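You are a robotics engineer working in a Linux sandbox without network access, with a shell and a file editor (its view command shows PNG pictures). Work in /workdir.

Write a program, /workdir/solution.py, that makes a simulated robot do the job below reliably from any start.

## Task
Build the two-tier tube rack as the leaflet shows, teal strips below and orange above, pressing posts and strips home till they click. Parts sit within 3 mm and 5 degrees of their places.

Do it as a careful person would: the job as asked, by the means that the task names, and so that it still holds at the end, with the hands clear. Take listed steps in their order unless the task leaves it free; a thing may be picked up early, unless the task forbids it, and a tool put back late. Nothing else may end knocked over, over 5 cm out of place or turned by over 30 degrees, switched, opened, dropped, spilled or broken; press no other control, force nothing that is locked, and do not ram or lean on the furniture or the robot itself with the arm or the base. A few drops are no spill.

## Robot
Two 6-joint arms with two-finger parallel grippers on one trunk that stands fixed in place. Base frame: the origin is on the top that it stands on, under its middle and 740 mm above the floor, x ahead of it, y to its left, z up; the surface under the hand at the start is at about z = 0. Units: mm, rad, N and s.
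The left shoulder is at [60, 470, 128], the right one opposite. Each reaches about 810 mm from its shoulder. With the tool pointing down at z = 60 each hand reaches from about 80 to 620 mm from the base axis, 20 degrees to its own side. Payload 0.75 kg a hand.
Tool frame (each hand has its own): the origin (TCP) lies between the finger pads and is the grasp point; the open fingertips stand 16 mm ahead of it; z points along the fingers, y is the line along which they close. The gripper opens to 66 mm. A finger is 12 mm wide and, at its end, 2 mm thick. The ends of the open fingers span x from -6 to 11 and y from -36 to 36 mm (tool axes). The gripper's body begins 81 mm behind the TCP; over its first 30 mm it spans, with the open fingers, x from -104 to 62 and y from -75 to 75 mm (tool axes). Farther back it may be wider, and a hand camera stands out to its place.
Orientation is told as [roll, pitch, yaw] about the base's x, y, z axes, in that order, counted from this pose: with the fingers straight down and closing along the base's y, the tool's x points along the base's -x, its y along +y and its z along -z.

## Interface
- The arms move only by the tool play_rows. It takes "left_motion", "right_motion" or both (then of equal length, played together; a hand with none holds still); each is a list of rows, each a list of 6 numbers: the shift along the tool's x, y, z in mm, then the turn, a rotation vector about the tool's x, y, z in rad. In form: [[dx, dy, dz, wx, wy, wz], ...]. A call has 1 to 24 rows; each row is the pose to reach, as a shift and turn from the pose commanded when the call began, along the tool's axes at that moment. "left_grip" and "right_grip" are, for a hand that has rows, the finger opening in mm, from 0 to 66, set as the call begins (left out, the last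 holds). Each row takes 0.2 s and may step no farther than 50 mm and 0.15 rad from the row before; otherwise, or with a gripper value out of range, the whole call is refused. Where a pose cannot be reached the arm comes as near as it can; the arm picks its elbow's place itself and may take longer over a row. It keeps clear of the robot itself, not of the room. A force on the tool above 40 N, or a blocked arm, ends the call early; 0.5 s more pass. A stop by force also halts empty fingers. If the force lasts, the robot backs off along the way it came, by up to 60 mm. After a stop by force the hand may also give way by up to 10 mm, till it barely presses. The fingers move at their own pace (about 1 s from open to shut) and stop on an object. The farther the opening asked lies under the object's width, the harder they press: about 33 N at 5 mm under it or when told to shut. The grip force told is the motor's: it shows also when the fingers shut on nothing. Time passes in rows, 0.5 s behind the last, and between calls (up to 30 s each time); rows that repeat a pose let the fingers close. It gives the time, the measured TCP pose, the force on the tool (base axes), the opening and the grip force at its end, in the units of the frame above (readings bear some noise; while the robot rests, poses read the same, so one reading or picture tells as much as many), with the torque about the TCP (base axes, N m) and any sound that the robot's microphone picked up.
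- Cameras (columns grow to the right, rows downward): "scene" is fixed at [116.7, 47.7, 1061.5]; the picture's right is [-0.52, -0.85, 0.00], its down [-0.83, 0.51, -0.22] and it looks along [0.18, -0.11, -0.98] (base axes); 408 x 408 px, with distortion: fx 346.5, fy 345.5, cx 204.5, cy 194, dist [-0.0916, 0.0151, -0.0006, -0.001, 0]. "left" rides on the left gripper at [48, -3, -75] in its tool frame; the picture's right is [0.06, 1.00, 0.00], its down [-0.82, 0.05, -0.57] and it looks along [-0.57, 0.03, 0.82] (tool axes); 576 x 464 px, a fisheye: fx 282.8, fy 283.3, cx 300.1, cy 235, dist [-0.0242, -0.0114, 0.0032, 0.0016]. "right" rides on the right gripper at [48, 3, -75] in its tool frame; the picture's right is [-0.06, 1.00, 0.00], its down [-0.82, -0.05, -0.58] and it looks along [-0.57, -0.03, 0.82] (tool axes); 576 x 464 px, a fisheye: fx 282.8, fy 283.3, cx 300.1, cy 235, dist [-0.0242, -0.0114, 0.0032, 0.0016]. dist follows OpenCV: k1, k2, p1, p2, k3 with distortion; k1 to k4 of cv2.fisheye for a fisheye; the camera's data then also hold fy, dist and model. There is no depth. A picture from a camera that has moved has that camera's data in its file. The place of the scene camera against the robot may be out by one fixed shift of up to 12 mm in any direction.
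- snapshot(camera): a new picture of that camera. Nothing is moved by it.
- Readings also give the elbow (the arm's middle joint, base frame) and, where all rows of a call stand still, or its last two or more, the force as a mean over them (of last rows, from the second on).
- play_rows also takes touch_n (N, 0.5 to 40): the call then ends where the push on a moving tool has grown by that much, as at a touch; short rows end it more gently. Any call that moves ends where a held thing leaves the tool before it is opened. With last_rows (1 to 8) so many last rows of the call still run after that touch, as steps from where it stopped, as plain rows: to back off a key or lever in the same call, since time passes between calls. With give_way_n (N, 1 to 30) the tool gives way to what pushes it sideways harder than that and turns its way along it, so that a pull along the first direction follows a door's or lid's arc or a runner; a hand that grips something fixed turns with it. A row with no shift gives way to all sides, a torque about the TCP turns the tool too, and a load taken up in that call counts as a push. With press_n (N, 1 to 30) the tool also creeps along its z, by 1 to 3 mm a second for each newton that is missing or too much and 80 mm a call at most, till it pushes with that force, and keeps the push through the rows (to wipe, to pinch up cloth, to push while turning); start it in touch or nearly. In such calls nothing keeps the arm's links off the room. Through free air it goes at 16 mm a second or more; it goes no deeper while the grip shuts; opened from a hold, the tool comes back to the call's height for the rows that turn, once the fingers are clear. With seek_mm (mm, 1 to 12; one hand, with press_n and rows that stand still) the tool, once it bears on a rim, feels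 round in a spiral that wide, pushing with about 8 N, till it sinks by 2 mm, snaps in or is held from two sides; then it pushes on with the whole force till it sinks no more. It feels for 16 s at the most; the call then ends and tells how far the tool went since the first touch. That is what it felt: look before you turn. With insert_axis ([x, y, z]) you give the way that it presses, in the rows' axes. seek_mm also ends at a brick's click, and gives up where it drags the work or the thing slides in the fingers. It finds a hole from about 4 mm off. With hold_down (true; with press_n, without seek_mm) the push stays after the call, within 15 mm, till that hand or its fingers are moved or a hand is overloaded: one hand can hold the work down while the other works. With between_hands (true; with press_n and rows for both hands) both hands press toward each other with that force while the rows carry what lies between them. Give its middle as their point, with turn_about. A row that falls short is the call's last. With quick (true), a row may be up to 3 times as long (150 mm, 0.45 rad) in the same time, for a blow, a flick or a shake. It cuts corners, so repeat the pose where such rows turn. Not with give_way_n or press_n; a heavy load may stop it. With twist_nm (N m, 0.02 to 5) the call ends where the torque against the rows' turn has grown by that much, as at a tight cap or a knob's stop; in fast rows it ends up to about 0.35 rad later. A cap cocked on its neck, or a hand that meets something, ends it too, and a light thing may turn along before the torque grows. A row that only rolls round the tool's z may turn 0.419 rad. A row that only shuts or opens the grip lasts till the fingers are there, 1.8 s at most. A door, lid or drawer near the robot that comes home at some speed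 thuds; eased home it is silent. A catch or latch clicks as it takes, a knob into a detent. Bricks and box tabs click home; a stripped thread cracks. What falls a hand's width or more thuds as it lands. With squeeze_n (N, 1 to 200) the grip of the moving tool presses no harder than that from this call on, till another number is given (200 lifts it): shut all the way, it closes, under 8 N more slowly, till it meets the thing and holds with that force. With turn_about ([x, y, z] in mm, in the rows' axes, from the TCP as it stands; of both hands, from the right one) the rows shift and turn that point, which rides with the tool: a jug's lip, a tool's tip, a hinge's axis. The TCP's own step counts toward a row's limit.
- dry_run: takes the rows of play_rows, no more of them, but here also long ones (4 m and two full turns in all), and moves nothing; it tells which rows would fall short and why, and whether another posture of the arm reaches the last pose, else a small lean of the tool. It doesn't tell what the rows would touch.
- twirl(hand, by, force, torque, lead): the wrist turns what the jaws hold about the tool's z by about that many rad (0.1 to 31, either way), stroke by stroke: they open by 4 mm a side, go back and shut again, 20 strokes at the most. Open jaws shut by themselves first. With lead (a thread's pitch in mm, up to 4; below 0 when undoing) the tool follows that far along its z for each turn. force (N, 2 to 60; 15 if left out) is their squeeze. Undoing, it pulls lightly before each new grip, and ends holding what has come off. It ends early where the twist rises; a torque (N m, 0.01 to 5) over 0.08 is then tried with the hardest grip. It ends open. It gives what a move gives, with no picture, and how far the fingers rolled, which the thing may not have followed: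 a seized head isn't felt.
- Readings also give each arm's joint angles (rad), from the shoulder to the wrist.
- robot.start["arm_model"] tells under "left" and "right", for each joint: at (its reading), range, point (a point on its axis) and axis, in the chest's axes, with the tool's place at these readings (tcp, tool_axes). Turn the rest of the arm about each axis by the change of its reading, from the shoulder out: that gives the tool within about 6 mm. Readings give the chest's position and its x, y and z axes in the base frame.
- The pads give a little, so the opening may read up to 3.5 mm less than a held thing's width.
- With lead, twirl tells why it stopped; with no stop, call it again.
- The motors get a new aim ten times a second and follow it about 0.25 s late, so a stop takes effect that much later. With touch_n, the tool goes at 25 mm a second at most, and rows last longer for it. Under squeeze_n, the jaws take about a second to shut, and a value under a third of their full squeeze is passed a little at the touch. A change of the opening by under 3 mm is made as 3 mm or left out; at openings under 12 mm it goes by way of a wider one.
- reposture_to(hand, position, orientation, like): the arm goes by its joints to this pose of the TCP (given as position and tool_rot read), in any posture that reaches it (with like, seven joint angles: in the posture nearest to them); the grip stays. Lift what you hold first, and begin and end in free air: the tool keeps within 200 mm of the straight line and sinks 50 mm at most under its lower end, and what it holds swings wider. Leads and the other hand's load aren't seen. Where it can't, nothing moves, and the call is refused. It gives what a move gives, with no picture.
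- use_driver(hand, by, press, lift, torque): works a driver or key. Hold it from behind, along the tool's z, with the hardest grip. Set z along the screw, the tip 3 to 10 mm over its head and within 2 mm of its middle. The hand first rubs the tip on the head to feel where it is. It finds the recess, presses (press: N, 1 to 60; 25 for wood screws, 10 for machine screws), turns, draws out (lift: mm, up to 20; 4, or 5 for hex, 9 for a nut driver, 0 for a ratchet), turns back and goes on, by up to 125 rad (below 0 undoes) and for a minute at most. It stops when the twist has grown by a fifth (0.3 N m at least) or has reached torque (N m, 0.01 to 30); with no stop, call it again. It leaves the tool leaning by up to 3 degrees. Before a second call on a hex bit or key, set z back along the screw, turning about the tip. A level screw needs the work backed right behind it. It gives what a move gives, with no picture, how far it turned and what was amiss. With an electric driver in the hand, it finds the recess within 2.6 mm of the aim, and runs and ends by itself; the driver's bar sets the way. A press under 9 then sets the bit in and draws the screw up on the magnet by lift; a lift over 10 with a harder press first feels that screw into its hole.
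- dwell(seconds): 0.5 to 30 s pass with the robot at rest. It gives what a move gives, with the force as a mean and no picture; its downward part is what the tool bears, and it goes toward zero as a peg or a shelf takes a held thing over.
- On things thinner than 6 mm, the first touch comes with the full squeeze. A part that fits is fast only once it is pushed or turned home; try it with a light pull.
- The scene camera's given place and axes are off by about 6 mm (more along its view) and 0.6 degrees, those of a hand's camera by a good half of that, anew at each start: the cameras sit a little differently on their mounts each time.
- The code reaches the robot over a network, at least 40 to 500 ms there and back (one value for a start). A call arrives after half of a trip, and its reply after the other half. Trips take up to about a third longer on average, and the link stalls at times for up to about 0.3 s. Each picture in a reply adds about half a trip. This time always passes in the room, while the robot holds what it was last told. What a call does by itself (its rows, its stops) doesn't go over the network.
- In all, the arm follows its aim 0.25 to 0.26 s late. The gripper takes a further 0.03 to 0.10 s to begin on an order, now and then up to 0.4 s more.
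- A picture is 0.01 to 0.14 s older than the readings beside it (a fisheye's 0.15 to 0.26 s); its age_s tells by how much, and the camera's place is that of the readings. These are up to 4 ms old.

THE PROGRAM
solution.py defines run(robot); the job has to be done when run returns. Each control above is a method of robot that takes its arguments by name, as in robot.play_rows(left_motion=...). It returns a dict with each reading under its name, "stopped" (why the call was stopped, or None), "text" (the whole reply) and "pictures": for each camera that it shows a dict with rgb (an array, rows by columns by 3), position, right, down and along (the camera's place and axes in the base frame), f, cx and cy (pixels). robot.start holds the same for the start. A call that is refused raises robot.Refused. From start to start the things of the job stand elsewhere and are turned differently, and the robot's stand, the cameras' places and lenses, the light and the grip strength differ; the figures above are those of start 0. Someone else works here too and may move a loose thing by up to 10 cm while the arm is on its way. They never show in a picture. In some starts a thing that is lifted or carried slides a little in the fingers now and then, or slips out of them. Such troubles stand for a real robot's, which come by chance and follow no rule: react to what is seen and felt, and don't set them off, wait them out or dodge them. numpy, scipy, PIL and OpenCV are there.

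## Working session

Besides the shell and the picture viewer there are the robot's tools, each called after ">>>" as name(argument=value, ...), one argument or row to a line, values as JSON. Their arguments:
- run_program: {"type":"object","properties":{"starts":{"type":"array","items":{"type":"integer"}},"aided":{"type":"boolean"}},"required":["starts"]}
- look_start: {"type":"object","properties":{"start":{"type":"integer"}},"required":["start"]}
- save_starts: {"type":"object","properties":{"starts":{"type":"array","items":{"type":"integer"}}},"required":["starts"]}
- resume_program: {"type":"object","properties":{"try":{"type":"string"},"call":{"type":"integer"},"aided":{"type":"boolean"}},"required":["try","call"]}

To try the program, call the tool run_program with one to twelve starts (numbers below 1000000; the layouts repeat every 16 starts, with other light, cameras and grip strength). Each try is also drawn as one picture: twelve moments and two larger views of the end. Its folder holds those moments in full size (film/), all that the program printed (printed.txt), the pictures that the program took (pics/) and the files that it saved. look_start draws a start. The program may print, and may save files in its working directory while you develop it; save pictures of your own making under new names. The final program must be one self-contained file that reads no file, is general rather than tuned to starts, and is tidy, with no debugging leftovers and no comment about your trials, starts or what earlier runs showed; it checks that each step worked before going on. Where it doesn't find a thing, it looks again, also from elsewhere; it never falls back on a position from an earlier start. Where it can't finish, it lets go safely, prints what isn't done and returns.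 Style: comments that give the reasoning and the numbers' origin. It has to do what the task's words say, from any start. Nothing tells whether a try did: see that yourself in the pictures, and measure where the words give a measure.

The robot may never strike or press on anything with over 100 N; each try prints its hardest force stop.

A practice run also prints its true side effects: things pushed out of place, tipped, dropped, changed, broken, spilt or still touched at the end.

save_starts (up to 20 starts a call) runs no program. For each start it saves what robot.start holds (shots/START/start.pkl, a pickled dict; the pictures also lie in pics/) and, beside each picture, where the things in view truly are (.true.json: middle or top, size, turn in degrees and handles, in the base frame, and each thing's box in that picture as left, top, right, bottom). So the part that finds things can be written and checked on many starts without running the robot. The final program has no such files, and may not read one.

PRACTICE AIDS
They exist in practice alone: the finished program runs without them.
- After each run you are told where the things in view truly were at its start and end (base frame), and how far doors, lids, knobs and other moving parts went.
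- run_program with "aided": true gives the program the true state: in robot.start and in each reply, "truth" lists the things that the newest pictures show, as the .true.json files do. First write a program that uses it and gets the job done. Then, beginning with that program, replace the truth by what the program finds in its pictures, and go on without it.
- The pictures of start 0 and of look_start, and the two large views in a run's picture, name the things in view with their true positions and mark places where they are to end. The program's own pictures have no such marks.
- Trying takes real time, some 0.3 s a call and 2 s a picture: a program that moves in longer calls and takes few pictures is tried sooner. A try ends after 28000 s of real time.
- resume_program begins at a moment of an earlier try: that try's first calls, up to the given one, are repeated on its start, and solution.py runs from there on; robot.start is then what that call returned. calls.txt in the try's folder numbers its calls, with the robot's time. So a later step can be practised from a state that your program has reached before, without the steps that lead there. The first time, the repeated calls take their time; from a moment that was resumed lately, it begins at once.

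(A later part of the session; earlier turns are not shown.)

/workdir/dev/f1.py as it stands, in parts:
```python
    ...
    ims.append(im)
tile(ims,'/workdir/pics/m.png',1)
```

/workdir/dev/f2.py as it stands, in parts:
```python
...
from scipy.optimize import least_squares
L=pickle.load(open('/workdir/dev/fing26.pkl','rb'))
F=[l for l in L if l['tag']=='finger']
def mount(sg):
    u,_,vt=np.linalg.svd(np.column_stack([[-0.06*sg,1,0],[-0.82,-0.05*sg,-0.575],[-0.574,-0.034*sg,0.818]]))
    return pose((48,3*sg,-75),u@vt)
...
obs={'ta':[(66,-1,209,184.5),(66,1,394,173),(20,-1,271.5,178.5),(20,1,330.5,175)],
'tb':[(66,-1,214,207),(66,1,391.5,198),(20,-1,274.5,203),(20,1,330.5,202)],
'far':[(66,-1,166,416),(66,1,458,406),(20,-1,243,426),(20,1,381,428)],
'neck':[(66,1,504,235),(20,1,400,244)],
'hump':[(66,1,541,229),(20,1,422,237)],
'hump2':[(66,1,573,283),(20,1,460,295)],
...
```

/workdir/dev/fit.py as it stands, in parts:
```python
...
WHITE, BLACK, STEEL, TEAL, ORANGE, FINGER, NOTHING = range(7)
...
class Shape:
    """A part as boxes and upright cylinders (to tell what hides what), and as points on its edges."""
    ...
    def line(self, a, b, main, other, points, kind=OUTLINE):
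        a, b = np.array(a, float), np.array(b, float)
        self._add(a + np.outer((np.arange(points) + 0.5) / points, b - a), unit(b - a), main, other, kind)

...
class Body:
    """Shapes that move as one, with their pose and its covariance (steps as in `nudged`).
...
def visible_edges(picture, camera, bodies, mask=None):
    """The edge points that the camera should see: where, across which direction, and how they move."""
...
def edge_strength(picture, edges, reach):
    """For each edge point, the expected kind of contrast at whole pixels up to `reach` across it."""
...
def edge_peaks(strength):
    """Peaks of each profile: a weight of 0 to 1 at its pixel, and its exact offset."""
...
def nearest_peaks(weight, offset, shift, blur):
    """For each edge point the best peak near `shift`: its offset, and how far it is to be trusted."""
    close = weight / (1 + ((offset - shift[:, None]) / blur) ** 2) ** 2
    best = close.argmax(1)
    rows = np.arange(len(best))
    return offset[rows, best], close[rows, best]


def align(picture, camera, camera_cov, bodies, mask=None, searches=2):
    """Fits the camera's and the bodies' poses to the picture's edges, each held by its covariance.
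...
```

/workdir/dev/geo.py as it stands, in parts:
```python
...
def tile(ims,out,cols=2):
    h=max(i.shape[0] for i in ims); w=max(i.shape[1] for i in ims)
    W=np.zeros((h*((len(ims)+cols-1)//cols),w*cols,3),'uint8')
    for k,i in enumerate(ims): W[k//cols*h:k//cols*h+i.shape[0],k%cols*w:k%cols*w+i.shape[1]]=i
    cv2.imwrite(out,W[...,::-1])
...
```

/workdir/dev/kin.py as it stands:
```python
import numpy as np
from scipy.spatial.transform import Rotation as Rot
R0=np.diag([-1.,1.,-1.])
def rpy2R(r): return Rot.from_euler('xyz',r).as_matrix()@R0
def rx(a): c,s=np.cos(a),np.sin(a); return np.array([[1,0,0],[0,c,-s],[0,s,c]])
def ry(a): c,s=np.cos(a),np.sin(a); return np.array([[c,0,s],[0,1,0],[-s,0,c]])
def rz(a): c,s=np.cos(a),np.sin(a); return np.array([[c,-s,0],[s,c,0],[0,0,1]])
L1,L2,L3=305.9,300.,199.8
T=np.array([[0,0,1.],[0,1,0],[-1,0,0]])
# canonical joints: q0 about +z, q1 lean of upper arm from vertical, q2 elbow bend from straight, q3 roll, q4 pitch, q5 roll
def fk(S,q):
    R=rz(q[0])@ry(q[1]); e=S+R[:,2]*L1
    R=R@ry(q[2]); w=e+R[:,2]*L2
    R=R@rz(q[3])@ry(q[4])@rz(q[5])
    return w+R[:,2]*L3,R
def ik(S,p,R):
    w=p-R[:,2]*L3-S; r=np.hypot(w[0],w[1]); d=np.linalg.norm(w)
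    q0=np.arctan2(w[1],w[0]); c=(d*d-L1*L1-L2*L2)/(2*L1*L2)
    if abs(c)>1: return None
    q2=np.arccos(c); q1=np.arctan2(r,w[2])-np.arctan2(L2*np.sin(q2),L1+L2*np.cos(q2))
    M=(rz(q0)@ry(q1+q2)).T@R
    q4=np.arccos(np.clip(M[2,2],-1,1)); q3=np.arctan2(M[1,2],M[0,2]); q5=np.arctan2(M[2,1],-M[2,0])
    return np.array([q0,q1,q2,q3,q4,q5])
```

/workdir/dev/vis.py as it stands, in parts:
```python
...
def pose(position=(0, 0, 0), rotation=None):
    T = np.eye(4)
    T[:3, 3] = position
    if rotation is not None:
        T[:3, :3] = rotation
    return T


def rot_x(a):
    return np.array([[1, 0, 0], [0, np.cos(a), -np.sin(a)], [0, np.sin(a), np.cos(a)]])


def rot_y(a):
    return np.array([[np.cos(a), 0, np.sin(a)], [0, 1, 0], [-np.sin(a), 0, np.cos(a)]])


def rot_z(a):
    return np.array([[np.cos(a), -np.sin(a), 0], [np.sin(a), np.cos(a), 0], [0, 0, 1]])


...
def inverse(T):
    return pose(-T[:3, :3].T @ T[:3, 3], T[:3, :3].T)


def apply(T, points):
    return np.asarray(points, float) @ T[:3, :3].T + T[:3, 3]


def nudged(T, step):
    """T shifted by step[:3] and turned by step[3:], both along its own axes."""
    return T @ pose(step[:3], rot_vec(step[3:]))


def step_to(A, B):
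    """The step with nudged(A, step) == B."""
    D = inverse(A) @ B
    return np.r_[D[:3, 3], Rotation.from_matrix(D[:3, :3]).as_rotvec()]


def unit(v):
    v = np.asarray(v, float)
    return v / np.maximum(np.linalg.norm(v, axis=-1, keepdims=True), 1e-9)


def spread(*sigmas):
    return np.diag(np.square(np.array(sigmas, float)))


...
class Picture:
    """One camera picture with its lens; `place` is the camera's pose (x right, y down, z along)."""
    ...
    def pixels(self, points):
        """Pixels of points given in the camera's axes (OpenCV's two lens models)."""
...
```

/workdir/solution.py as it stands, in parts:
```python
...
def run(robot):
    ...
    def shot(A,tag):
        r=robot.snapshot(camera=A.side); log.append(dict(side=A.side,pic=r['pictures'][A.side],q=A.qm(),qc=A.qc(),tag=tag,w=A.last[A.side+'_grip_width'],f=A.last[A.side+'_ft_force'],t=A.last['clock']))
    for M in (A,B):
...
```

```bash
cd /workdir; cat >> dev/f2.py <<'E'
print('free')
M=mount(1)
for n in names:
    for k in (-1,1):
        o=[a for a in obs[n] if a[1]==k]
        if len(o)<2: continue
        t=least_squares(lambda v:np.concatenate([p.pixels(apply(inverse(M),v+[0,k*w/2,0]))-[a,b] for w,k,a,b in o]),[0,0,0.]); print(n,k,t.x,t.fun)
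E
python3 dev/f2.py | sed -n '/free/,$p'; python3 - <<'E'
exec(open('/workdir/dev/geo.py').read()); exec(open('/workdir/dev/kin.py').read())
for s in range(4):
  d=pickle.load(open(f'/workdir/shots/{s}/start.pkl','rb'))
  for side in ('left','right'):
    p=Picture(d['pictures'][side]); T=pose(d[side+'_position'],rpy2R(d[side+'_tool_rot'])); M=inverse(T)@p.place; print(side,M[:3,3],(M[:3,:3].T.ravel()*100).round(1))
E
```

```text
free
ta -1 [ 9.37  0.8  14.84] [-0.03 -0.3   0.02  0.29]
ta 1 [ 9.47  1.24 15.36] [ 0.    0.31 -0.01 -0.3 ]
tb -1 [ 0.1   0.92 14.3 ] [ 0.01  0.12 -0.01 -0.12]
tb 1 [-0.63  1.08 14.77] [ 0.02  0.94 -0.04 -0.91]
far -1 [-25.86  -6.31 -54.76] [ 0.12 -0.58 -0.04  0.54]
far 1 [-26.03   9.2  -55.83] [ 0.73  2.46 -0.35 -2.33]
neck 1 [ 20.32   7.9  -39.22] [ 0.08  1.04 -0.05 -0.89]
hump 1 [ 28.09   7.02 -48.27] [ 0.02  0.23 -0.01 -0.18]
hump2 1 [ 25.1    9.88 -56.7 ] [-1.93 -6.87  0.84  5.2 ]
hump3 1 [ 20.5    9.4  -60.01] [ 0.2   0.51 -0.09 -0.4 ]
left [ 47.39  -2.36 -74.35] [  6.   99.8  -0.1 -81.7   4.9 -57.5 -57.4   3.5  81.8]
right [ 47.11   3.   -74.44] [ -6.   99.8  -0.2 -81.7  -5.  -57.4 -57.3  -3.3  81.9]
left [ 48.22  -2.52 -74.49] [  5.9  99.8   0.1 -81.7   4.9 -57.5 -57.4   3.3  81.8]
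right [ 48.08   3.01 -74.66] [ -6.   99.8   0.2 -81.7  -4.8 -57.5 -57.4  -3.6  81.8]
left [ 47.65  -2.31 -74.44] [  5.8  99.8   0.1 -81.6   4.8 -57.5 -57.4   3.3  81.8]
right [ 47.87   3.23 -74.24] [ -6.   99.8  -0.1 -81.6  -4.9 -57.6 -57.5  -3.4  81.7]
left [ 47.64  -3.44 -74.45] [  6.1  99.8   0.1 -81.7   5.  -57.5 -57.4   3.4  81.8]
right [ 47.88   2.38 -74.62] [ -5.9  99.8   0.1 -81.6  -4.8 -57.5 -57.4  -3.5  81.8]
```

```bash
cd /workdir; cat > dev/f3.py <<'E'
exec(open('/workdir/dev/geo.py').read())
from scipy.optimize import least_squares
L=pickle.load(open('/workdir/dev/fing26.pkl','rb'))
F=[l for l in L if l['tag']=='finger' and l['w']>5]
def mount(sg):
    return pose((47.8,2.8*sg,-74.5),rot_y(-0.611)@rot_z(np.pi/2)@rot_z(0)) if 0 else pose((47.8,2.8*sg,-74.5),(lambda u,_,vt:u@vt)(*np.linalg.svd(np.column_stack([[-0.0597*sg,0.998,0],[-0.817,-0.049*sg,-0.575],[-0.574,-0.034*sg,0.818]]))))
def fing(g,k):
    s=Shape(FINGER); xa,za,xb,zb,y0,xc,yc,ya,xd,yd=g
    s.line((xa-0.5,k*y0,za),(xb+0.5,k*y0,zb),k*Y,k*Y,6)
    a=np.array([xb,k*y0,zb]); b=np.array([xc,k*yc,-54.5]); s.line(a,a+(b-a)*0.85,k*Y,k*Y,24)
    a=np.array([xa,k*ya,za]); b=np.array([xd,k*yd,-39.]); s.line(a,a+(b-a)*0.7,-X,-X,16)
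    return s
g=np.array([9.4,15.2,0,14.6,0,-26,7.5,1,21,22.])
P=[Picture(f['pic']) for f in F]
def body(g,w,M,cov=None): return Body([(fing(g,k),pose((0,k*w/2,0))) for k in (1,-1)],inverse(M),cov,carried=True)
Ms={}
for side,sg in (('right',1),('left',-1)):
    for f,p in zip(F,P):
        if f['side']==side:
            b=body(g,f['w'],mount(sg),spread(4,4,4,.006,.006,.006)); align(p,np.eye(4),np.zeros((6,6)),[b]); print(side,f['w'],step_to(inverse(mount(sg)),b.place)[:3],b.support)
            if f['w']>60: Ms[side]=b.place
for it in range(3):
    obs=[]
    for f,p in zip(F,P):
        b=body(g,f['w'],inverse(Ms[f['side']]),spread(1,1,1,.003,.003,.003)); align(p,np.eye(4),np.zeros((6,6)),[b])
        e=visible_edges(p,np.eye(4),[b]); w,o=edge_peaks(edge_strength(p,e,7)); t,tr=nearest_peaks(w,o,np.zeros(len(w)),3.0)
        ok=tr>0.3; obs.append((f,p,e['piece'][ok],e['index'][ok],(e['uv']+t[:,None]*e['across'])[ok],e['across'][ok]))
    def res(v):
        r=[v[10:]/np.tile([3,3,3,.006,.006,.006],2)]; S=[fing(v[:10],k).edges[:,:3] for k in (1,-1)]
        for f,p,pi,ix,uv,ac in obs:
            sg=1 if f['side']=='right' else -1; T=nudged(inverse(mount(sg)),v[10:16] if sg>0 else v[16:22])
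            pts=np.array([S[a][b]+[0,(1-2*a)*f['w']/2,0] for a,b in zip(pi,ix)])
            r.append(((p.pixels(apply(T,pts))-uv)*ac).sum(1)/0.3)
        r.append((v[:10]-g)/3)
        return np.concatenate(r)
    s=least_squares(res,np.r_[g,np.zeros(12)],loss='soft_l1'); g=s.x[:10]; print(g,s.x[10:13],s.x[13:16]*1e3,s.x[16:19],s.x[19:]*1e3,np.median(abs(s.fun))*0.3,np.std(s.fun)*0.3)
    Ms={'right':nudged(inverse(mount(1)),s.x[10:16]),'left':nudged(inverse(mount(-1)),s.x[16:22])}
A=[]
for st in range(16):
    d=pickle.load(open(f'/workdir/shots/{st}/start.pkl','rb'))
    for side,sg in (('right',1),('left',-1)):
        p=Picture(d['pictures'][side]); b=body(g,d[side+'_grip_width'],mount(sg),spread(4,4,4,.006,.006,.006)); _,C=align(p,np.eye(4),np.zeros((6,6)),[b],searches=3)
        v=step_to(inverse(mount(sg)),b.place); A.append(np.r_[v[:3],v[3:]*1e3,b.support]); 
A=np.array(A); print(A); print(A.mean(0),A.std(0),np.sqrt(np.diag(C))[6:])
E
python3 dev/f3.py
```

```text
right 66.1 [-0.45  0.73  1.9 ] 0.8478260869565217
right 50.0 [-0.51  0.72  2.23] 0.8913043478260869
right 34.9 [-0.62  0.72  2.65] 0.8804347826086957
right 20.0 [-1.41  0.7   4.77] 0.8804347826086957
right 12.1 [-2.59  0.67  7.61] 0.9347826086956522
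left 66.1 [-2.92 -3.14  2.99] 0.8913043478260869
left 50.0 [-2.95 -3.15  3.26] 0.9239130434782609
left 34.9 [-3.01 -3.16  3.56] 0.9239130434782609
left 20.0 [-3.56 -3.19  4.94] 0.8804347826086957
left 12.1 [-4.23 -3.21  6.5 ] 0.8913043478260869
[  9.24  14.64  -0.66  14.63  -0.05 -25.89   7.     1.48  19.92  25.32] [0.14 0.75 0.71] [ 4.25  0.24 -4.4 ] [-2.32 -3.16  1.73] [ 7.42 -0.72  3.22] 0.10204585106838193 0.1696523638248765
[  8.93  15.14  -0.94  15.21  -0.06 -26.39   7.06   1.66  19.73  25.7 ] [0.42 0.75 0.16] [ 4.18  0.6  -4.51] [-2.03 -3.16  1.17] [ 7.51 -0.62  3.19] 0.08728669528824469 0.14803008577153945
[  8.71  15.43  -1.17  15.51  -0.06 -26.7    7.09   1.67  19.57  25.81] [ 0.64  0.75 -0.13] [ 4.15  0.56 -4.51] [-1.8  -3.16  0.88] [ 7.42 -0.58  3.14] 0.08654176449471099 0.14847842927936866
[[-5.54  1.    2.11 -1.45 -2.65 -0.73  0.98]
 [-4.22 -2.67  1.12  4.16  1.75 -0.58  0.84]
 [ 0.5   1.58  0.73  0.93  5.23 -5.62  0.97]
 [ 0.85 -2.54  0.27 -2.11 -0.86  1.6   0.87]
 [-3.93  0.24  2.53 -0.13 -1.66 -2.59  1.  ]
 [-0.61 -2.77  1.57  1.57  1.58  3.56  0.89]
 [ 5.95  3.09 -2.18 -1.51  1.75 -2.34  0.98]
 [-7.35 -1.7   1.96  5.43  0.32  1.31  1.  ]
 [ 2.08 -0.6  -3.74 -2.2   3.96 -3.72  0.97]
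 [ 5.84  2.97 -1.64 -3.65 -3.74  1.4   0.87]
 [ 0.23  0.71 -0.7  -3.06 -1.08  4.63  0.95]
 [-2.52  2.9   3.81  0.59  2.27  2.94  0.8 ]
 [ 2.56  0.09 -1.93  1.78  0.82 -3.39  0.93]
 [-5.69  0.06 -1.94  4.79 -3.1   4.45  0.83]
 [ 0.28 -7.32  3.33  0.87  2.15 -7.67  0.86]
 [-2.56 -1.32  2.44  5.94  3.24 -2.96  0.91]
 [-2.58 -0.86  3.66  2.13  0.58 -4.18  0.89]
 [ 0.53 -0.26  1.    2.42  2.16  3.88  0.97]
 [-1.    1.33  2.25  1.76  2.35 -5.49  0.87]
 [ 1.89 -0.48  5.55  5.82  3.86 -2.04  0.93]
 [ 2.39 -3.68 -2.63  2.57 -1.    3.55  0.88]
 [ 3.33 -0.82 -3.07  4.15 -1.5   0.14  0.95]
 [ 6.49  2.18 -2.4  -1.67  4.76  1.53  0.95]
 [-1.09  2.48  5.3   2.38  3.4   0.52  0.84]
 [-3.94 -2.79  3.31  2.29  4.6  -5.57  0.93]
 [-3.83 -0.63  3.99  4.72  2.07  0.72  0.96]
 [-1.15 -1.24 -2.46  1.86  0.3  -0.85  0.95]
 [-0.33 -2.67  5.08  2.49  0.28  6.04  0.93]
 [ 0.62  0.26 -4.45 -1.57  0.13 -0.28  0.95]
 [-2.13  0.9   4.71  5.99  0.75  0.84  0.9 ]
 [-0.81 -1.46  6.45  1.69  0.63 -7.02  0.96]
 [-1.51  3.12 -3.02  4.44  5.12  2.51  0.88]]
[-0.54 -0.34  0.97  1.67  1.2  -0.48  0.92] [3.29 2.27 3.07 2.72 2.35 3.56 0.05] [0.1  0.09 0.2  0.   0.   0.  ]
```

```bash
cd /workdir; df -h . | tail -1; du -sh runs; head -12 runs/006_start26/calls.txt | cut -c1-200; cat runs/006_start26/pics/016_right.json; python3 - <<'E'
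exec(open('/workdir/dev/geo.py').read()); exec(open('/workdir/dev/kin.py').read())
for s in range(16):
  d=pickle.load(open(f'/workdir/shots/{s}/start.pkl','rb')); out=[]
  for side,sg in (('left',1),('right',-1)):
    q=ik(np.array([60,470*sg,128.]),np.array(d[side+'_position']),rpy2R(d[side+'_tool_rot'])); j=np.array(d[side+'_joint angles'])
    qj=np.array([-sg*j[0],j[1]+.1974,j[3]-.1974,sg*j[4],j[5],sg*j[6]])
    out+=[np.array(d[side+'_position']).round(),((q-qj)*1e3).round(1)]
  print(*out)
E
```

```text
/dev/vda        252G  1.6G   80G   2% /
135M	runs
1 2.4 s play_rows
2 3.6 s play_rows
3 6.5 s play_rows
4 7.7 s play_rows
5 9.1 s play_rows
6 9.2 s snapshot
7 10.8 s play_rows
8 10.9 s snapshot
9 12.6 s play_rows
10 12.7 s snapshot
11 14.3 s play_rows
12 14.4 s snapshot
{"position": [289.1, -12.8, 125.0], "right": [-0.998, 0.0606, -0.0137], "down": [0.0496, 0.9088, 0.4142], "along": [0.0375, 0.4127, -0.9101], "f": 282.8, "cx": 300.1, "cy": 235.0, "fy": 283.3, "dist": [-0.0242, -0.0114, 0.0032, 0.0016], "model": "fisheye", "age_s": 0.173}[287.  20. 211.] [    0.5    -0.4    -1.4    -0.2     1.1 -2191.4] [ 326. -262.  286.] [   2.    -1.6    1.7   -0.3   -0.3 1320.9]
[348.  52. 210.] [    0.3    -4.      8.     -2.6    -2.7 -1917.7] [ 326. -303.  267.] [   0.2   -1.3   -0.1    5.5   -0.6 1107.4]
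[350.  39. 210.] [   -1.2    -2.1     4.     -2.     -1.3 -1940.1] [ 421. -382.  244.] [  1.3   0.3  -1.3  -3.8  -0.3 476.1]
[395. 471. 234.] [-0.3 -1.8  1.5 -3.9 -1.  13.6] [ 431. -394.  241.] [  0.1  -0.7   1.5   3.3  -0.  402.1]
[287.   8. 210.] [    1.2    -1.1     2.     -3.3     0.  -2209.1] [ 293. -356.  290.] [  1.   -2.3   1.1  -0.2  -0.5 906.9]
[349.  46. 210.] [   -0.4    -3.4     3.8    -2.7    -2.2 -1927.4] [ 318. -272.  264.] [   1.5   -2.6    1.1   -1.1   -0.5 1302.3]
[287.  -8. 210.] [   -0.     -4.1     5.9    -2.7    -2.3 -2233.2] [ 354. -420.  262.] [  0.1  -2.2  -0.1  -3.8   0.4 334.9]
[287.  -8. 210.] [   -0.6    -3.6     3.9    -1.8    -1.4 -2238.4] [ 316. -341.  271.] [  0.3  -0.3   0.3  -0.4  -0.2 928.2]
[395. 471. 230.] [-0.6 -1.9  3.2 -3.  -1.7  7.4] [ 335. -312.  236.] [   1.    -0.8    1.4   -0.4   -2.5 1035. ]
[287.  18. 211.] [   -0.     -1.      1.     -3.1    -0.2 -2192.2] [ 341. -321.  240.] [  0.3  -0.4  -0.2   0.4  -0.6 965.3]
[352.  27. 212.] [   -0.7    -9.1    15.2    -1.4    -6.7 -1960.3] [ 283. -214.  320.] [  -0.4    0.3   -0.1   -0.     0.7 1702.5]
[288.  -5. 210.] [   -0.2    -5.1     8.1    -1.8    -4.2 -2234. ] [ 313. -277.  291.] [   1.4    0.8   -1.2    2.9    0.4 1293.5]
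[348.  51. 211.] [    0.8    -0.3     1.3    -0.6     0.2 -1917.2] [ 292. -300.  317.] [   1.2   -2.6    2.2   -1.5   -0.6 1256.7]
[287.  18. 211.] [    1.2    -2.6     3.2    -2.3    -1.2 -2196.8] [ 284. -346.  260.] [  -0.4   -0.9    1.6   -4.1   -0.2 1009.4]
[343.  82. 210.] [    0.3    -2.      1.      0.1    -0.9 -1865.5] [ 386. -274.  248.] [   0.    -1.6   -0.1   -0.2    0.4 1076.9]
[396. 469. 252.] [-1.2 -1.   1.7  4.  -0.1  0. ] [ 311. -352.  258.] [ -0.1  -0.6   1.9  -1.4   0.6 873.7]
```

```bash
cd /workdir; mkdir -p src; cp dev/vis.py src/a_vis.py; cp dev/fit.py src/b_fit.py; cp dev/shapes.py src/c_shapes.py
cat >> src/c_shapes.py <<'E'


# ---------------------------------------------------------------- the fingers
# Tool axes, with y counted from the fingertip's inner edge; triangulated from pictures at several openings.

TIP = 16.0              # the fingertips stand this far ahead of the TCP
FINGER_OUTLINE = np.array([(8.3, 0, TIP), (8.3, 1.7, TIP), (19.2, 25.8, -38.5), (28, 27, -47), (31, 29, -58),
                           (20, 70, -70), (-45, 60, -85), (-45, 12, -85), (-27.1, 7.1, -54), (-1.6, 0, TIP)])
KNUCKLE_OUTLINE = np.array([(20, 7, -39), (28.5, 7, -48), (28.5, 27, -48), (20, 27, -60), (20, 9, -60)])


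def finger_shape(k):
    s, outline = Shape(FINGER), FINGER_OUTLINE * [1, k, 1]
    s.line(outline[0] - 0.5 * X, outline[-1] + 0.5 * X, k * Y, k * Y, 6)
    s.line(outline[-1], 0.15 * outline[-1] + 0.85 * outline[-2], k * Y, k * Y, 24)
    s.line(outline[1], 0.3 * outline[1] + 0.7 * outline[2], -X, -X, 16)
    return s


def fingers(opening):
    return [(finger_shape(k), pose((0, k * opening / 2, 0))) for k in (1, -1)]


def finger_mask(picture, mount, opening):
    """The pixels that the fingers hide, with a margin of 3."""
    mask = np.zeros((picture.height, picture.width), np.uint8)
    for k in (1, -1):
        for outline in (FINGER_OUTLINE, KNUCKLE_OUTLINE):
            corners = (outline + [0, opening / 2, 0]) * [1, k, 1]
            points = np.linspace(corners, np.roll(corners, -1, 0), 8, endpoint=False, axis=1).reshape(-1, 3)
            cv2.fillPoly(mask, [np.rint(picture.pixels(apply(inverse(mount), points))).astype(np.int32)], 1)
    return cv2.dilate(mask, cv2.getStructuringElement(cv2.MORPH_ELLIPSE, (7, 7)))
E
cat > src/d_arm.py <<'E'


# ---------------------------------------------------------------- the arms
# Six joints: waist, shoulder (from upright), elbow (from stretched), forearm roll, wrist pitch, wrist roll.
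# Lengths and ranges come from the robot's arm model; the ranges are kept clear of the stops, of the
# stretched elbow and of the straight wrist, where small moves of the tool need large ones of the joints.

UPPER_ARM, FOREARM, HAND = 305.9, 300.0, 199.8
JOINT_LOW = np.array([-2.2, -1.2, 0.36, -1.9, 0.25, -2.9])
JOINT_HIGH = np.array([2.2, 1.33, 2.6, 1.9, 2.08, 2.9])
DOWN = np.diag([-1.0, 1.0, -1.0])       # the tool's axes at roll = pitch = yaw = 0
SIGN = {"left": 1, "right": -1}


def shoulder_of(side):
    return np.array([60.0, 470.0 * SIGN[side], 128.0])


def chain(shoulder, q):
    """The elbow, the wrist, the joints' axes and the tool's pose."""
    waist = rot_z(q[0])
    upper, fore = waist @ rot_y(q[1]), waist @ rot_y(q[1] + q[2])
    hand = fore @ rot_z(q[3]) @ rot_y(q[4]) @ rot_z(q[5])
    elbow = shoulder + UPPER_ARM * upper[:, 2]
    wrist = elbow + FOREARM * fore[:, 2]
    axes = np.array([Z, waist[:, 1], waist[:, 1], fore[:, 2], (fore @ rot_z(q[3]))[:, 1], hand[:, 2]])
    return elbow, wrist, axes, pose(wrist + HAND * hand[:, 2], hand)


def tool_at(shoulder, q):
    return chain(shoulder, q)[3]


def jacobian(shoulder, q, point):
    """How a point carried by the tool shifts and how the tool turns with each joint, in base axes."""
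    elbow, wrist, axes, _ = chain(shoulder, q)
    return np.r_[np.cross(axes, point - np.array([shoulder, shoulder, elbow, wrist, wrist, wrist])).T, axes.T]


def joints_for(shoulder, T):
    """The elbow-up joint angles for a tool pose; out of reach, the elbow comes out stretched."""
    wrist = T[:3, 3] - HAND * T[:3, 2] - shoulder
    elbow = np.arccos(np.clip((wrist @ wrist - UPPER_ARM ** 2 - FOREARM ** 2) / (2 * UPPER_ARM * FOREARM), -1, 1))
    waist = np.arctan2(wrist[1], wrist[0])
    lean = (np.arctan2(np.hypot(wrist[0], wrist[1]), wrist[2])
            - np.arctan2(FOREARM * np.sin(elbow), UPPER_ARM + FOREARM * np.cos(elbow)))
    M = (rot_z(waist) @ rot_y(lean + elbow)).T @ T[:3, :3]
    return np.array([waist, lean, elbow, np.arctan2(M[1, 2], M[0, 2]), np.arccos(np.clip(M[2, 2], -1, 1)),
                     np.arctan2(M[2, 1], -M[2, 0])])


def in_range(q, margin=0.0):
    return bool(np.all(q > JOINT_LOW + margin) and np.all(q < JOINT_HIGH - margin))


def between(A, B, share):
    """A pose on the straight way from A to B."""
    return nudged(A, share * step_to(A, B))


class Calibration:
    """A Kalman filter for what the motors' readings leave out, and for where the rack stands.

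    Each arm has six joint offsets, a fixed error at the tool, and a further one that drifts as the arm
    travels. Every picture of the rack measures the camera against the rack and so corrects them all.
    """

    OFFSETS = np.array([0.02, 0.025, 0.03, 0.04, 0.05, 0.05])       # "mostly 2 to 6 degrees" in all
    FIXED = np.array([1.5, 1.0, 1.5, 0.005, 0.005, 0.005])          # the camera mount's turn is about 0.3 degrees
    DRIFT = np.array([0.9, 0.9, 0.9, 0.003, 0.003, 0.003])          # what a fit of the above leaves over
    RACK = slice(36, 39)

    def __init__(self):
        self.state = np.zeros(39)
        self.cov = spread(*np.tile(np.r_[self.OFFSETS, self.FIXED, self.DRIFT], 2), 15, 15, 0.04)

    def part(self, side, index):
        first = 6 * index + (0 if side == "left" else 18)
        return slice(first, first + 6)

    def offsets(self, side):
        return self.state[self.part(side, 0)]

    def tool_error(self, side):
        return nudged(np.eye(4), self.state[self.part(side, 1)] + self.state[self.part(side, 2)])

    @property
    def rack(self):
        x, y, yaw = self.state[self.RACK]
        return pose((x, y, 0), rot_z(yaw))

    def set_rack(self, place, sigmas):
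        self.state[self.RACK] = place[0, 3], place[1, 3], np.arctan2(place[1, 0], place[0, 0])
        self.cov[self.RACK] = self.cov[:, self.RACK] = 0
        self.loosen_rack(sigmas)

    def loosen_rack(self, sigmas):
        self.cov[self.RACK, self.RACK] += spread(*sigmas)

    def travelled(self, side, distance):
        kept, drift = np.exp(-distance / 400), self.part(side, 2)
        self.state[drift] *= kept
        self.cov[drift] *= kept
        self.cov[:, drift] *= kept
        self.cov[drift, drift] += spread(*self.DRIFT) * (1 - kept ** 2)

    def sensitivity(self, arm, q, with_rack):
        """How the state moves the arm's camera, as a step along the camera's axes."""
        tool = arm.true_pose(q)
        camera = tool @ arm.mount
        back = np.kron(np.eye(2), camera[:3, :3].T)

        def carried_by(T):
            axes = T[:3, :3].T
            return back @ np.block([[axes.T, np.cross(axes, camera[:3, 3] - T[:3, 3]).T], [np.zeros((3, 3)), axes.T]])

        H = np.zeros((6, 39))
        H[:, self.part(arm.side, 0)] = back @ jacobian(arm.shoulder, q + self.offsets(arm.side), camera[:3, 3])
        H[:, self.part(arm.side, 1)] = H[:, self.part(arm.side, 2)] = carried_by(tool)
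        if with_rack:
            H[:, self.RACK] = -carried_by(pose(self.rack[:3, 3]))[:, [0, 1, 5]]
        return H

    def camera_cov(self, arm, q, with_rack):
        H = self.sensitivity(arm, q, with_rack)
        return H @ self.cov @ H.T + spread(0.15, 0.15, 0.15, 0.0007, 0.0007, 0.0007)    # the readings' noise

    def learn(self, arm, q, camera, cov):
        """Takes over a camera pose (against the rack) that was fitted with camera_cov as its prior."""
        prior = self.camera_cov(arm, q, True)
        gain = self.cov @ self.sensitivity(arm, q, True).T @ np.linalg.inv(prior)
        self.state = self.state + gain @ step_to(arm.true_pose(q) @ arm.mount, camera)
        self.cov = self.cov + gain @ (cov - prior) @ gain.T


class Arm:
    """Moves one arm by its joint readings, making up for the joints' sag and friction.

    A joint comes to rest at command + sag - friction * direction; both are estimated from every move.
    """

    FRICTION = np.array([0.0045, 0.013, 0.012, 0.003, 0.003, 0.003])    # half the dead band seen at reversals
    STIFFNESS = np.array([43e3, 265e3, 227e3, 10e3, 37e3, 10e3])        # N mm/rad: torque readings against lag

    def __init__(self, robot, side, calibration):
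        self.robot, self.side, self.calibration = robot, side, calibration
        self.shoulder = shoulder_of(side)
        self.note(robot.start)
        self.command = self.q.copy()
        self.direction = np.zeros(6)
        self.play = np.column_stack([[0, 0.012, 0.007, 0, 0, 0], self.FRICTION])
        self.play_cov = np.array([spread(0.006, 0.3 * f) for f in self.FRICTION])
        picture = Picture(robot.start["pictures"][side])
        self.mount = self.read_mount = inverse(self.read_pose(robot.start)) @ picture.place

    def read_pose(self, reply):
        return pose(reply[self.side + "_position"],
                    Rotation.from_euler("xyz", reply[self.side + "_tool_rot"]).as_matrix() @ DOWN)

    def note(self, reply):
        self.reply = reply
        self.q = joints_for(self.shoulder, self.read_pose(reply))
        self.opening = reply[self.side + "_grip_width"]
        self.force = np.array(reply[self.side + "_ft_force"], float)

    def true_pose(self, q=None):
        q = self.q if q is None else q
        return tool_at(self.shoulder, q + self.calibration.offsets(self.side)) @ self.calibration.tool_error(self.side)

    def joints(self, T):
        """The readings at which the tool truly has this pose."""
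        flange = T @ inverse(self.calibration.tool_error(self.side))
        return joints_for(self.shoulder, flange) - self.calibration.offsets(self.side)

    def take_command(self, rise):
        """Rows count from the commanded pose, which no reading tells; a move to a stated pose makes it known."""
        T = pose(rise * Z) @ tool_at(self.shoulder, self.q)
        if not in_range(joints_for(self.shoulder, T)):
            T = tool_at(self.shoulder, np.clip(self.q - [0, rise / 500, 0, 0, 0, 0], JOINT_LOW, JOINT_HIGH))
        self.note(self.robot.reposture_to(
            hand=self.side, position=T[:3, 3].tolist(), like=list(self.reply[self.side + "_joint angles"]),
            orientation=Rotation.from_matrix(T[:3, :3] @ DOWN).as_euler("xyz").tolist()))
        self.command = joints_for(self.shoulder, T)

    def send(self, commands, grip=None, **options):
        """Plays commanded joint angles as rows, split where a row would be too long. False if it was stopped."""
        way, last = [], self.command
        for q in commands:
            step = step_to(tool_at(self.shoulder, last), tool_at(self.shoulder, q))
            count = int(max(np.linalg.norm(step[:3]) / 46, np.linalg.norm(step[3:]) / 0.14)) + 1
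            way += list(np.linspace(last, q, count + 1)[1:])
            last = q
        if grip is not None:
            options[self.side + "_grip"] = float(grip)
        for first in range(0, len(way), 24):
            chunk, start, before = way[first:first + 24], tool_at(self.shoulder, self.command), self.q
            options[self.side + "_motion"] = [step_to(start, tool_at(self.shoulder, q)).tolist() for q in chunk]
            self.note(self.robot.play_rows(**options))
            self.calibration.travelled(self.side, np.abs(self.q - before) @ [400, 500, 400, 150, 200, 150])
            self.command = chunk[-1]
            if self.reply["stopped"]:
                self.command = self.q.copy()
                return False
        return True

    def follow(self, targets, grip=None, hold=0, free=True, **options):
        """Leads the readings through the targets. A joint that hardly has to move keeps its command."""
        commands, command, before, last = [], self.command, self.q, self.q
        driven = np.zeros(6, bool)
        for q in targets:
            moves = np.abs(q - last) > 0.0008
            self.direction = np.where(moves, np.sign(q - last), self.direction)
            command = np.where(moves, q - self.play[:, 0] + self.direction * self.play[:, 1], command)
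            commands.append(command)
            last, driven = np.where(moves, q, last), driven | moves
        done = self.send(commands + commands[-1:] * hold, grip, **options)
        if done and free:
            self.learn_play(driven, self.q - before)
        return done

    def learn_play(self, driven, moved):
        for j in np.flatnonzero(driven):
            # The sag goes with the posture. A joint that stuck shows only that its friction is at least the lag.
            self.play_cov[j, 0, 0] += min(0.02 * np.abs(moved[[1, 2, j]]).sum(), 0.006) ** 2 + 0.0007 ** 2
            stuck = 0.0015 * (abs(moved[j]) < 0.0007)
            h = np.array([1, -self.direction[j]])
            gain = self.play_cov[j] @ h / (h @ self.play_cov[j] @ h + 0.0013 ** 2)
            self.play[j] += gain * (self.q[j] - self.command[j] - stuck * self.direction[j] - h @ self.play[j])
            self.play_cov[j] -= np.outer(gain, h @ self.play_cov[j])

    def swing(self, q, **options):
        """To readings q, all joints turning evenly."""
        count = int(np.abs(q - self.q) @ [14, 14, 11, 3, 5, 3]) + 1
        while count > 1 and all(
                np.linalg.norm(s[:3]) < 42 and np.linalg.norm(s[3:]) < 0.13 for s in self.steps(q, count - 1)):
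            count -= 1
        return self.follow(np.linspace(self.q, q, count + 1)[1:], **options)

    def steps(self, q, count):
        poses = [tool_at(self.shoulder, v) for v in np.linspace(self.q, q, count + 1)]
        return [step_to(a, b) for a, b in zip(poses, poses[1:])]

    def line(self, T, pace=25.0, **options):
        """Straight to a true pose, by `pace` mm a row."""
        start = self.true_pose()
        step = step_to(start, T)
        count = int(max(np.linalg.norm(step[:3]), 300 * np.linalg.norm(step[3:])) / pace) + 1
        return self.follow([self.joints(between(start, T, (i + 1) / count)) for i in range(count)], **options)

    def settle(self, T, points, tolerance, tries=5):
        """Corrects till the given points of the tool's frame are within tolerance (per base axis) of their aims."""
        for attempt in range(tries + 1):
            miss = apply(T, points) - apply(self.true_pose(), points)
            if np.linalg.norm(miss / tolerance, axis=1).max() < 1:
                return True
            if attempt < tries:
                self.line(T)
        return False

    def grip(self, opening, rows=1, **options):
        return self.send([self.command] * rows, opening, **options)

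    def snapshot(self):
        """A picture from the hand, and the readings that go with it."""
        picture = Picture(self.robot.snapshot(camera=self.side)["pictures"][self.side])
        picture.mask = finger_mask(picture, self.mount, self.opening)
        return picture, self.q

    def find_fingers(self, picture):
        """The camera sits about 3 mm off its stated place; the fingers in its picture show by how much."""
        body = Body(fingers(self.opening), inverse(self.read_mount), spread(4, 4, 4, 0.005, 0.005, 0.005), carried=True)
        align(picture, np.eye(4), np.zeros((6, 6)), [body], searches=3)
        if body.support > 0.7:
            self.mount = inverse(body.place)
        return body.support > 0.7
E
cat > dev/build.py <<'E'
import sys,glob
# python3 dev/build.py [extra files...] -> solution.py
parts=sorted(glob.glob('/workdir/src/*.py'))+sys.argv[1:]
open('/workdir/solution.py','w').write(''.join(open(p).read() for p in parts))
compile(open('/workdir/solution.py').read(),'solution.py','exec')
E
cat > dev/env.py <<'E'
import glob,pickle,sys,json,time
for _f in sorted(glob.glob('/workdir/src/*.py')): exec(compile(open(_f).read(),_f,'exec'))
np.set_printoptions(precision=2,suppress=True,linewidth=170)
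exec(open('/workdir/dev/drawing.py').read())
def load_log(run):
    L=[]
    with open(run+'/log.pkl','rb') as f:
        while True:
            try: L.append(pickle.load(f))
            except Exception: break
    return L
def unpack(p):
    p=dict(p); p['rgb']=cv2.imdecode(p['rgb'],1); return p
E
cat > dev/drawing.py <<'E'
def draw(pic,cam,bodies,mask=None,sc=2,gain=1.0):
    im=cv2.resize(np.clip((pic.rgb*gain/255),0,1)**0.75*255,None,fx=sc,fy=sc,interpolation=cv2.INTER_CUBIC).clip(0,255).astype('uint8')
    e=visible_edges(pic,cam,bodies,mask) if bodies else {'uv':[]}
    if len(e['uv']):
        w,o=edge_peaks(edge_strength(pic,e,5)); t,tr=nearest_peaks(w,o,np.zeros(len(w)),1.0)
        for u,a,q in zip(e['uv'],e['across'],tr):
            c=(u+0.5)*sc-0.5; d=a[::-1]*[1,-1]*1.5
            cv2.line(im,tuple(((c-d)*16).astype(int).tolist()),tuple(((c+d)*16).astype(int).tolist()),(0,255,0) if q>0.25 else (255,0,0),1,cv2.LINE_AA,4)
    return im
def tile(ims,out='/workdir/pics/m.png',cols=2):
    h=max(i.shape[0] for i in ims); w=max(i.shape[1] for i in ims)
    W=np.zeros((h*((len(ims)+cols-1)//cols),w*cols,3),'uint8')
    for k,i in enumerate(ims): W[k//cols*h:k//cols*h+i.shape[0],k%cols*w:k%cols*w+i.shape[1]]=i
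    cv2.imwrite(out,W[...,::-1])
E
cat > dev/trace.py <<'E'


# ---- development only: record all calls
import pickle as _pickle
class _Recorder:
    def __init__(s,robot):
        s._r=robot; s._f=open('log.pkl','wb'); s.Refused=robot.Refused; s.start=robot.start; s.n=0; s._save('start',{},robot.start)
    def _save(s,name,kw,r):
        r=dict(r)
        if r.get('pictures'): r['pictures']={k:dict(v,rgb=cv2.imencode('.png',np.asarray(v['rgb']))[1]) for k,v in r['pictures'].items()}
        _pickle.dump((name,kw,r),s._f); s._f.flush()
    def __getattr__(s,name):
        def call(**kw):
            r=getattr(s._r,name)(**kw); s.n+=1; s._save(name,kw,r)
            if r.get('stopped') or 'out of reach' in r.get('text',''): print('  #',s.n,'STOP',r.get('stopped'),r['text'][-200:].replace('\n',' | '))
            return r
        return call
_run=run
def run(robot):
    _run(_Recorder(robot))
E
cat > dev/x1.py <<'E'

def tool(az,tilt,roll=0): return rot_z(az)@rot_y(-tilt)@rot_x(roll)@DOWN
def run(robot):
    cal=Calibration(); arms={s:Arm(robot,s,cal) for s in SIGN}
    for s,a in arms.items():
        print(s,a.find_fingers(Picture(robot.start['pictures'][s])))
        a.take_command(30)
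    park=lambda a: a.joints(pose((215,430*SIGN[a.side],330),tool(-0.25*SIGN[a.side],0)))
    for a in arms.values():
        a.line(pose(a.true_pose()[:3,3]*[1,1,0]+[-15,20*SIGN[a.side],max(a.true_pose()[2,3],255)],a.true_pose()[:3,:3]))
        a.swing(park(a))
    robot.snapshot(camera='scene')
    base=[t for t in robot.start['truth'] if 'base' in t['name']]
    c=np.array(base[0]['centre'] if base else [350,-30,0],float); c[2]=0
    for s,a in arms.items():
        k=SIGN[s]
        d=c-a.shoulder; az=np.arctan2(d[1],d[0]); u=unit(d*[1,1,0])
        for dist,h,da,tilt in [(110,250,0,0.25),(60,170,0.9*k,0.15),(90,190,-0.9*k,0.15)]:
            R=tool(az+da,tilt); T=pose(c-u*dist+h*Z,R)
            while not in_range(a.joints(T)): T[:3,3]-=10*u
            a.swing(a.joints(T),hold=1); a.snapshot()
        for x,y,az in [(470,170,0),(500,330 if k>0 else 470,0),(300,330 if k>0 else 480,0),(270,160,0),(170,200,0)]:
            T=pose((x,y*k,300),tool(az,0.1 if x>400 else 0))
            while not in_range(a.joints(T)): T[:3,3]-=10*unit((T[:3,3]-a.shoulder)*[1,1,0])
            a.swing(a.joints(T),hold=1); a.snapshot()
        T=pose((330,200*k,230),tool(0,0)); a.swing(a.joints(T))
        rng=np.random.default_rng(1)
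        for i in range(3):
            T=pose(rng.normal(size=3)*4)@T
            for n in range(3):
                a.line(T); print(s,i,n,(a.true_pose()[:3,3]-T[:3,3]).round(1),((a.q-a.joints(T))*1e3).round(1))
        print((a.play.T*1e3).round(1))
        a.swing(park(a))
E
python3 dev/build.py dev/x1.py dev/trace.py
```

```text
(no output)
```

>>> run_program(
  starts=[16],
  aided=true,
)

```text
start 16: the program crashed; ended at 38 s after 36 calls; force stops 0; side effects: none; picture: runs/007_start16/film.png
truly, at the start (base frame, mm): white rack base middle [405.0, -16.0, 20.0], turned 175.0 degrees; long bright tube middle [161.0, 139.0, 6.0], turned -90.0 degrees; long bright tube middle [580.0, 317.0, 20.0], turned 147.0 degrees; long bright tube middle [313.0, 252.0, 22.0], turned -89.0 degrees; long bright tube middle [344.0, 252.0, 22.0], turned -89.0 degrees; long bright tube middle [375.0, 253.0, 22.0], turned -89.0 degrees; long bright tube middle [254.0, -261.0, 22.0], turned -92.0 degrees; long bright tube middle [285.0, -262.0, 22.0], turned -92.0 degrees; long bright tube middle [316.0, -263.0, 22.0], turned -92.0 degrees; long bright tube middle [585.0, -353.0, 6.0], turned -84.0 degrees; long bright tube middle [151.0, -215.0, 6.0], turned -97.0 degrees; black side rail middle [431.0, 222.0, 17.0], turned 3.0 degrees; black side rail middle [430.0, -260.0, 17.0], turned 0.0 degrees; short bright post middle [256.0, -415.0, 71.0], turned 91.0 degrees; short bright post middle [302.0, -415.0, 71.0], turned 91.0 degrees; short bright post middle [347.0, -414.0, 71.0], turned 91.0 degrees
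truly, at the end (base frame, mm): white rack base middle [405.0, -16.0, 20.0], turned 175.0 degrees; long bright tube middle [161.0, 139.0, 6.0], turned -90.0 degrees; long bright tube middle [580.0, 317.0, 20.0], turned 147.0 degrees; long bright tube middle [313.0, 252.0, 22.0], turned -89.0 degrees; long bright tube middle [344.0, 252.0, 22.0], turned -89.0 degrees; long bright tube middle [375.0, 253.0, 22.0], turned -89.0 degrees; long bright tube middle [254.0, -261.0, 22.0], turned -92.0 degrees; long bright tube middle [285.0, -262.0, 22.0], turned -92.0 degrees; long bright tube middle [316.0, -263.0, 22.0], turned -92.0 degrees; long bright tube middle [585.0, -353.0, 6.0], turned -84.0 degrees; long bright tube middle [151.0, -215.0, 6.0], turned -97.0 degrees; black side rail middle [431.0, 222.0, 17.0], turned 3.0 degrees; black side rail middle [430.0, -260.0, 17.0], turned 0.0 degrees; short bright post middle [256.0, -415.0, 71.0], turned 91.0 degrees; short bright post middle [302.0, -415.0, 71.0], turned 91.0 degrees; short bright post middle [347.0, -414.0, 71.0], turned 91.0 degrees
.3]
left 1 2 [-164.9   77.8  185.7] [  455.2  -445.5    75.  -1000.6   523.1  -533. ]
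  # 31 STOP None 0] | right_elbow: [-58.0, -499.9, 409.2] | left joints allow a turn about the tool's z of: [3.84, -2.094] | chest position: [0.1, -0.1, 127.8] | chest axes: [[1.0, 0.0, 0.0], [0.0, 1.0, 0.0], [0.0, 0.0, 1.0]]
left 2 0 [-142.5   14.    33.6] [  242.7  -132.9  1304.7 -2217.    317.   1070.5]
  # 33 STOP None ] | right_elbow: [-58.0, -500.0, 408.2] | left joints allow a turn about the tool's z of: [4.712, -1.222] | chest position: [0.1, -0.1, 127.8] | chest axes: [[1.0, 0.0, 0.0], [0.0, 1.0, 0.0], [0.0, 0.0, 1.0]]
  # 34 STOP None 0.0] | right_elbow: [-58.0, -500.0, 408.2] | left joints allow a turn about the tool's z of: [6.109, 0.0] | chest position: [0.1, -0.1, 127.8] | chest axes: [[1.0, 0.0, 0.0], [0.0, 1.0, 0.0], [0.0, 0.0, 1.0]]
  # 35 STOP None 0.0] | right_elbow: [-58.0, -500.0, 408.2] | left joints allow a turn about the tool's z of: [6.109, 0.0] | chest position: [0.1, -0.1, 127.8] | chest axes: [[1.0, 0.0, 0.0], [0.0, 1.0, 0.0], [0.0, 0.0, 1.0]]
left 2 1 [ 33.9 -61.9 259.5] [  319.3   -51.1  -431.6  -931.4  -235.3 -2272.5]
Traceback (most recent call last):
  File "solution.py", line 833, in run
    _run(_Recorder(robot))
    ~~~~^^^^^^^^^^^^^^^^^^
  File "solution.py", line 811, in run
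    a.line(T); print(s,i,n,(a.true_pose()[:3,3]-T[:3,3]).round(1),((a.q-a.joints(T))*1e3).round(1))
    ~~~~~~^^^
  File "solution.py", line 753, in line
    return self.follow([self.joints(between(start, T, (i + 1) / count)) for i in range(count)], **options)
           ~~~~~~~~~~~^^^^^^^^^^^^^^^^^^^^^^^^^^^^^^^^^^^^^^^^^^^^^^^^^^^^^^^^^^^^^^^^^^^^^^^^^^^^^^^^^^^^
  File "solution.py", line 721, in follow
    done = self.send(commands + commands[-1:] * hold, grip, **options)
  File "solution.py", line 703, in send
    self.note(self.robot.play_rows(**options))
              ~~~~~~~~~~~~~~~~~~~~^^^^^^^^^^^
  File "solution.py", line 827, in call
    r=getattr(s._r,name)(**kw); s.n+=1; s._save(name,kw,r)
Refused: row 1 steps farther than a row can; nothing moved
```

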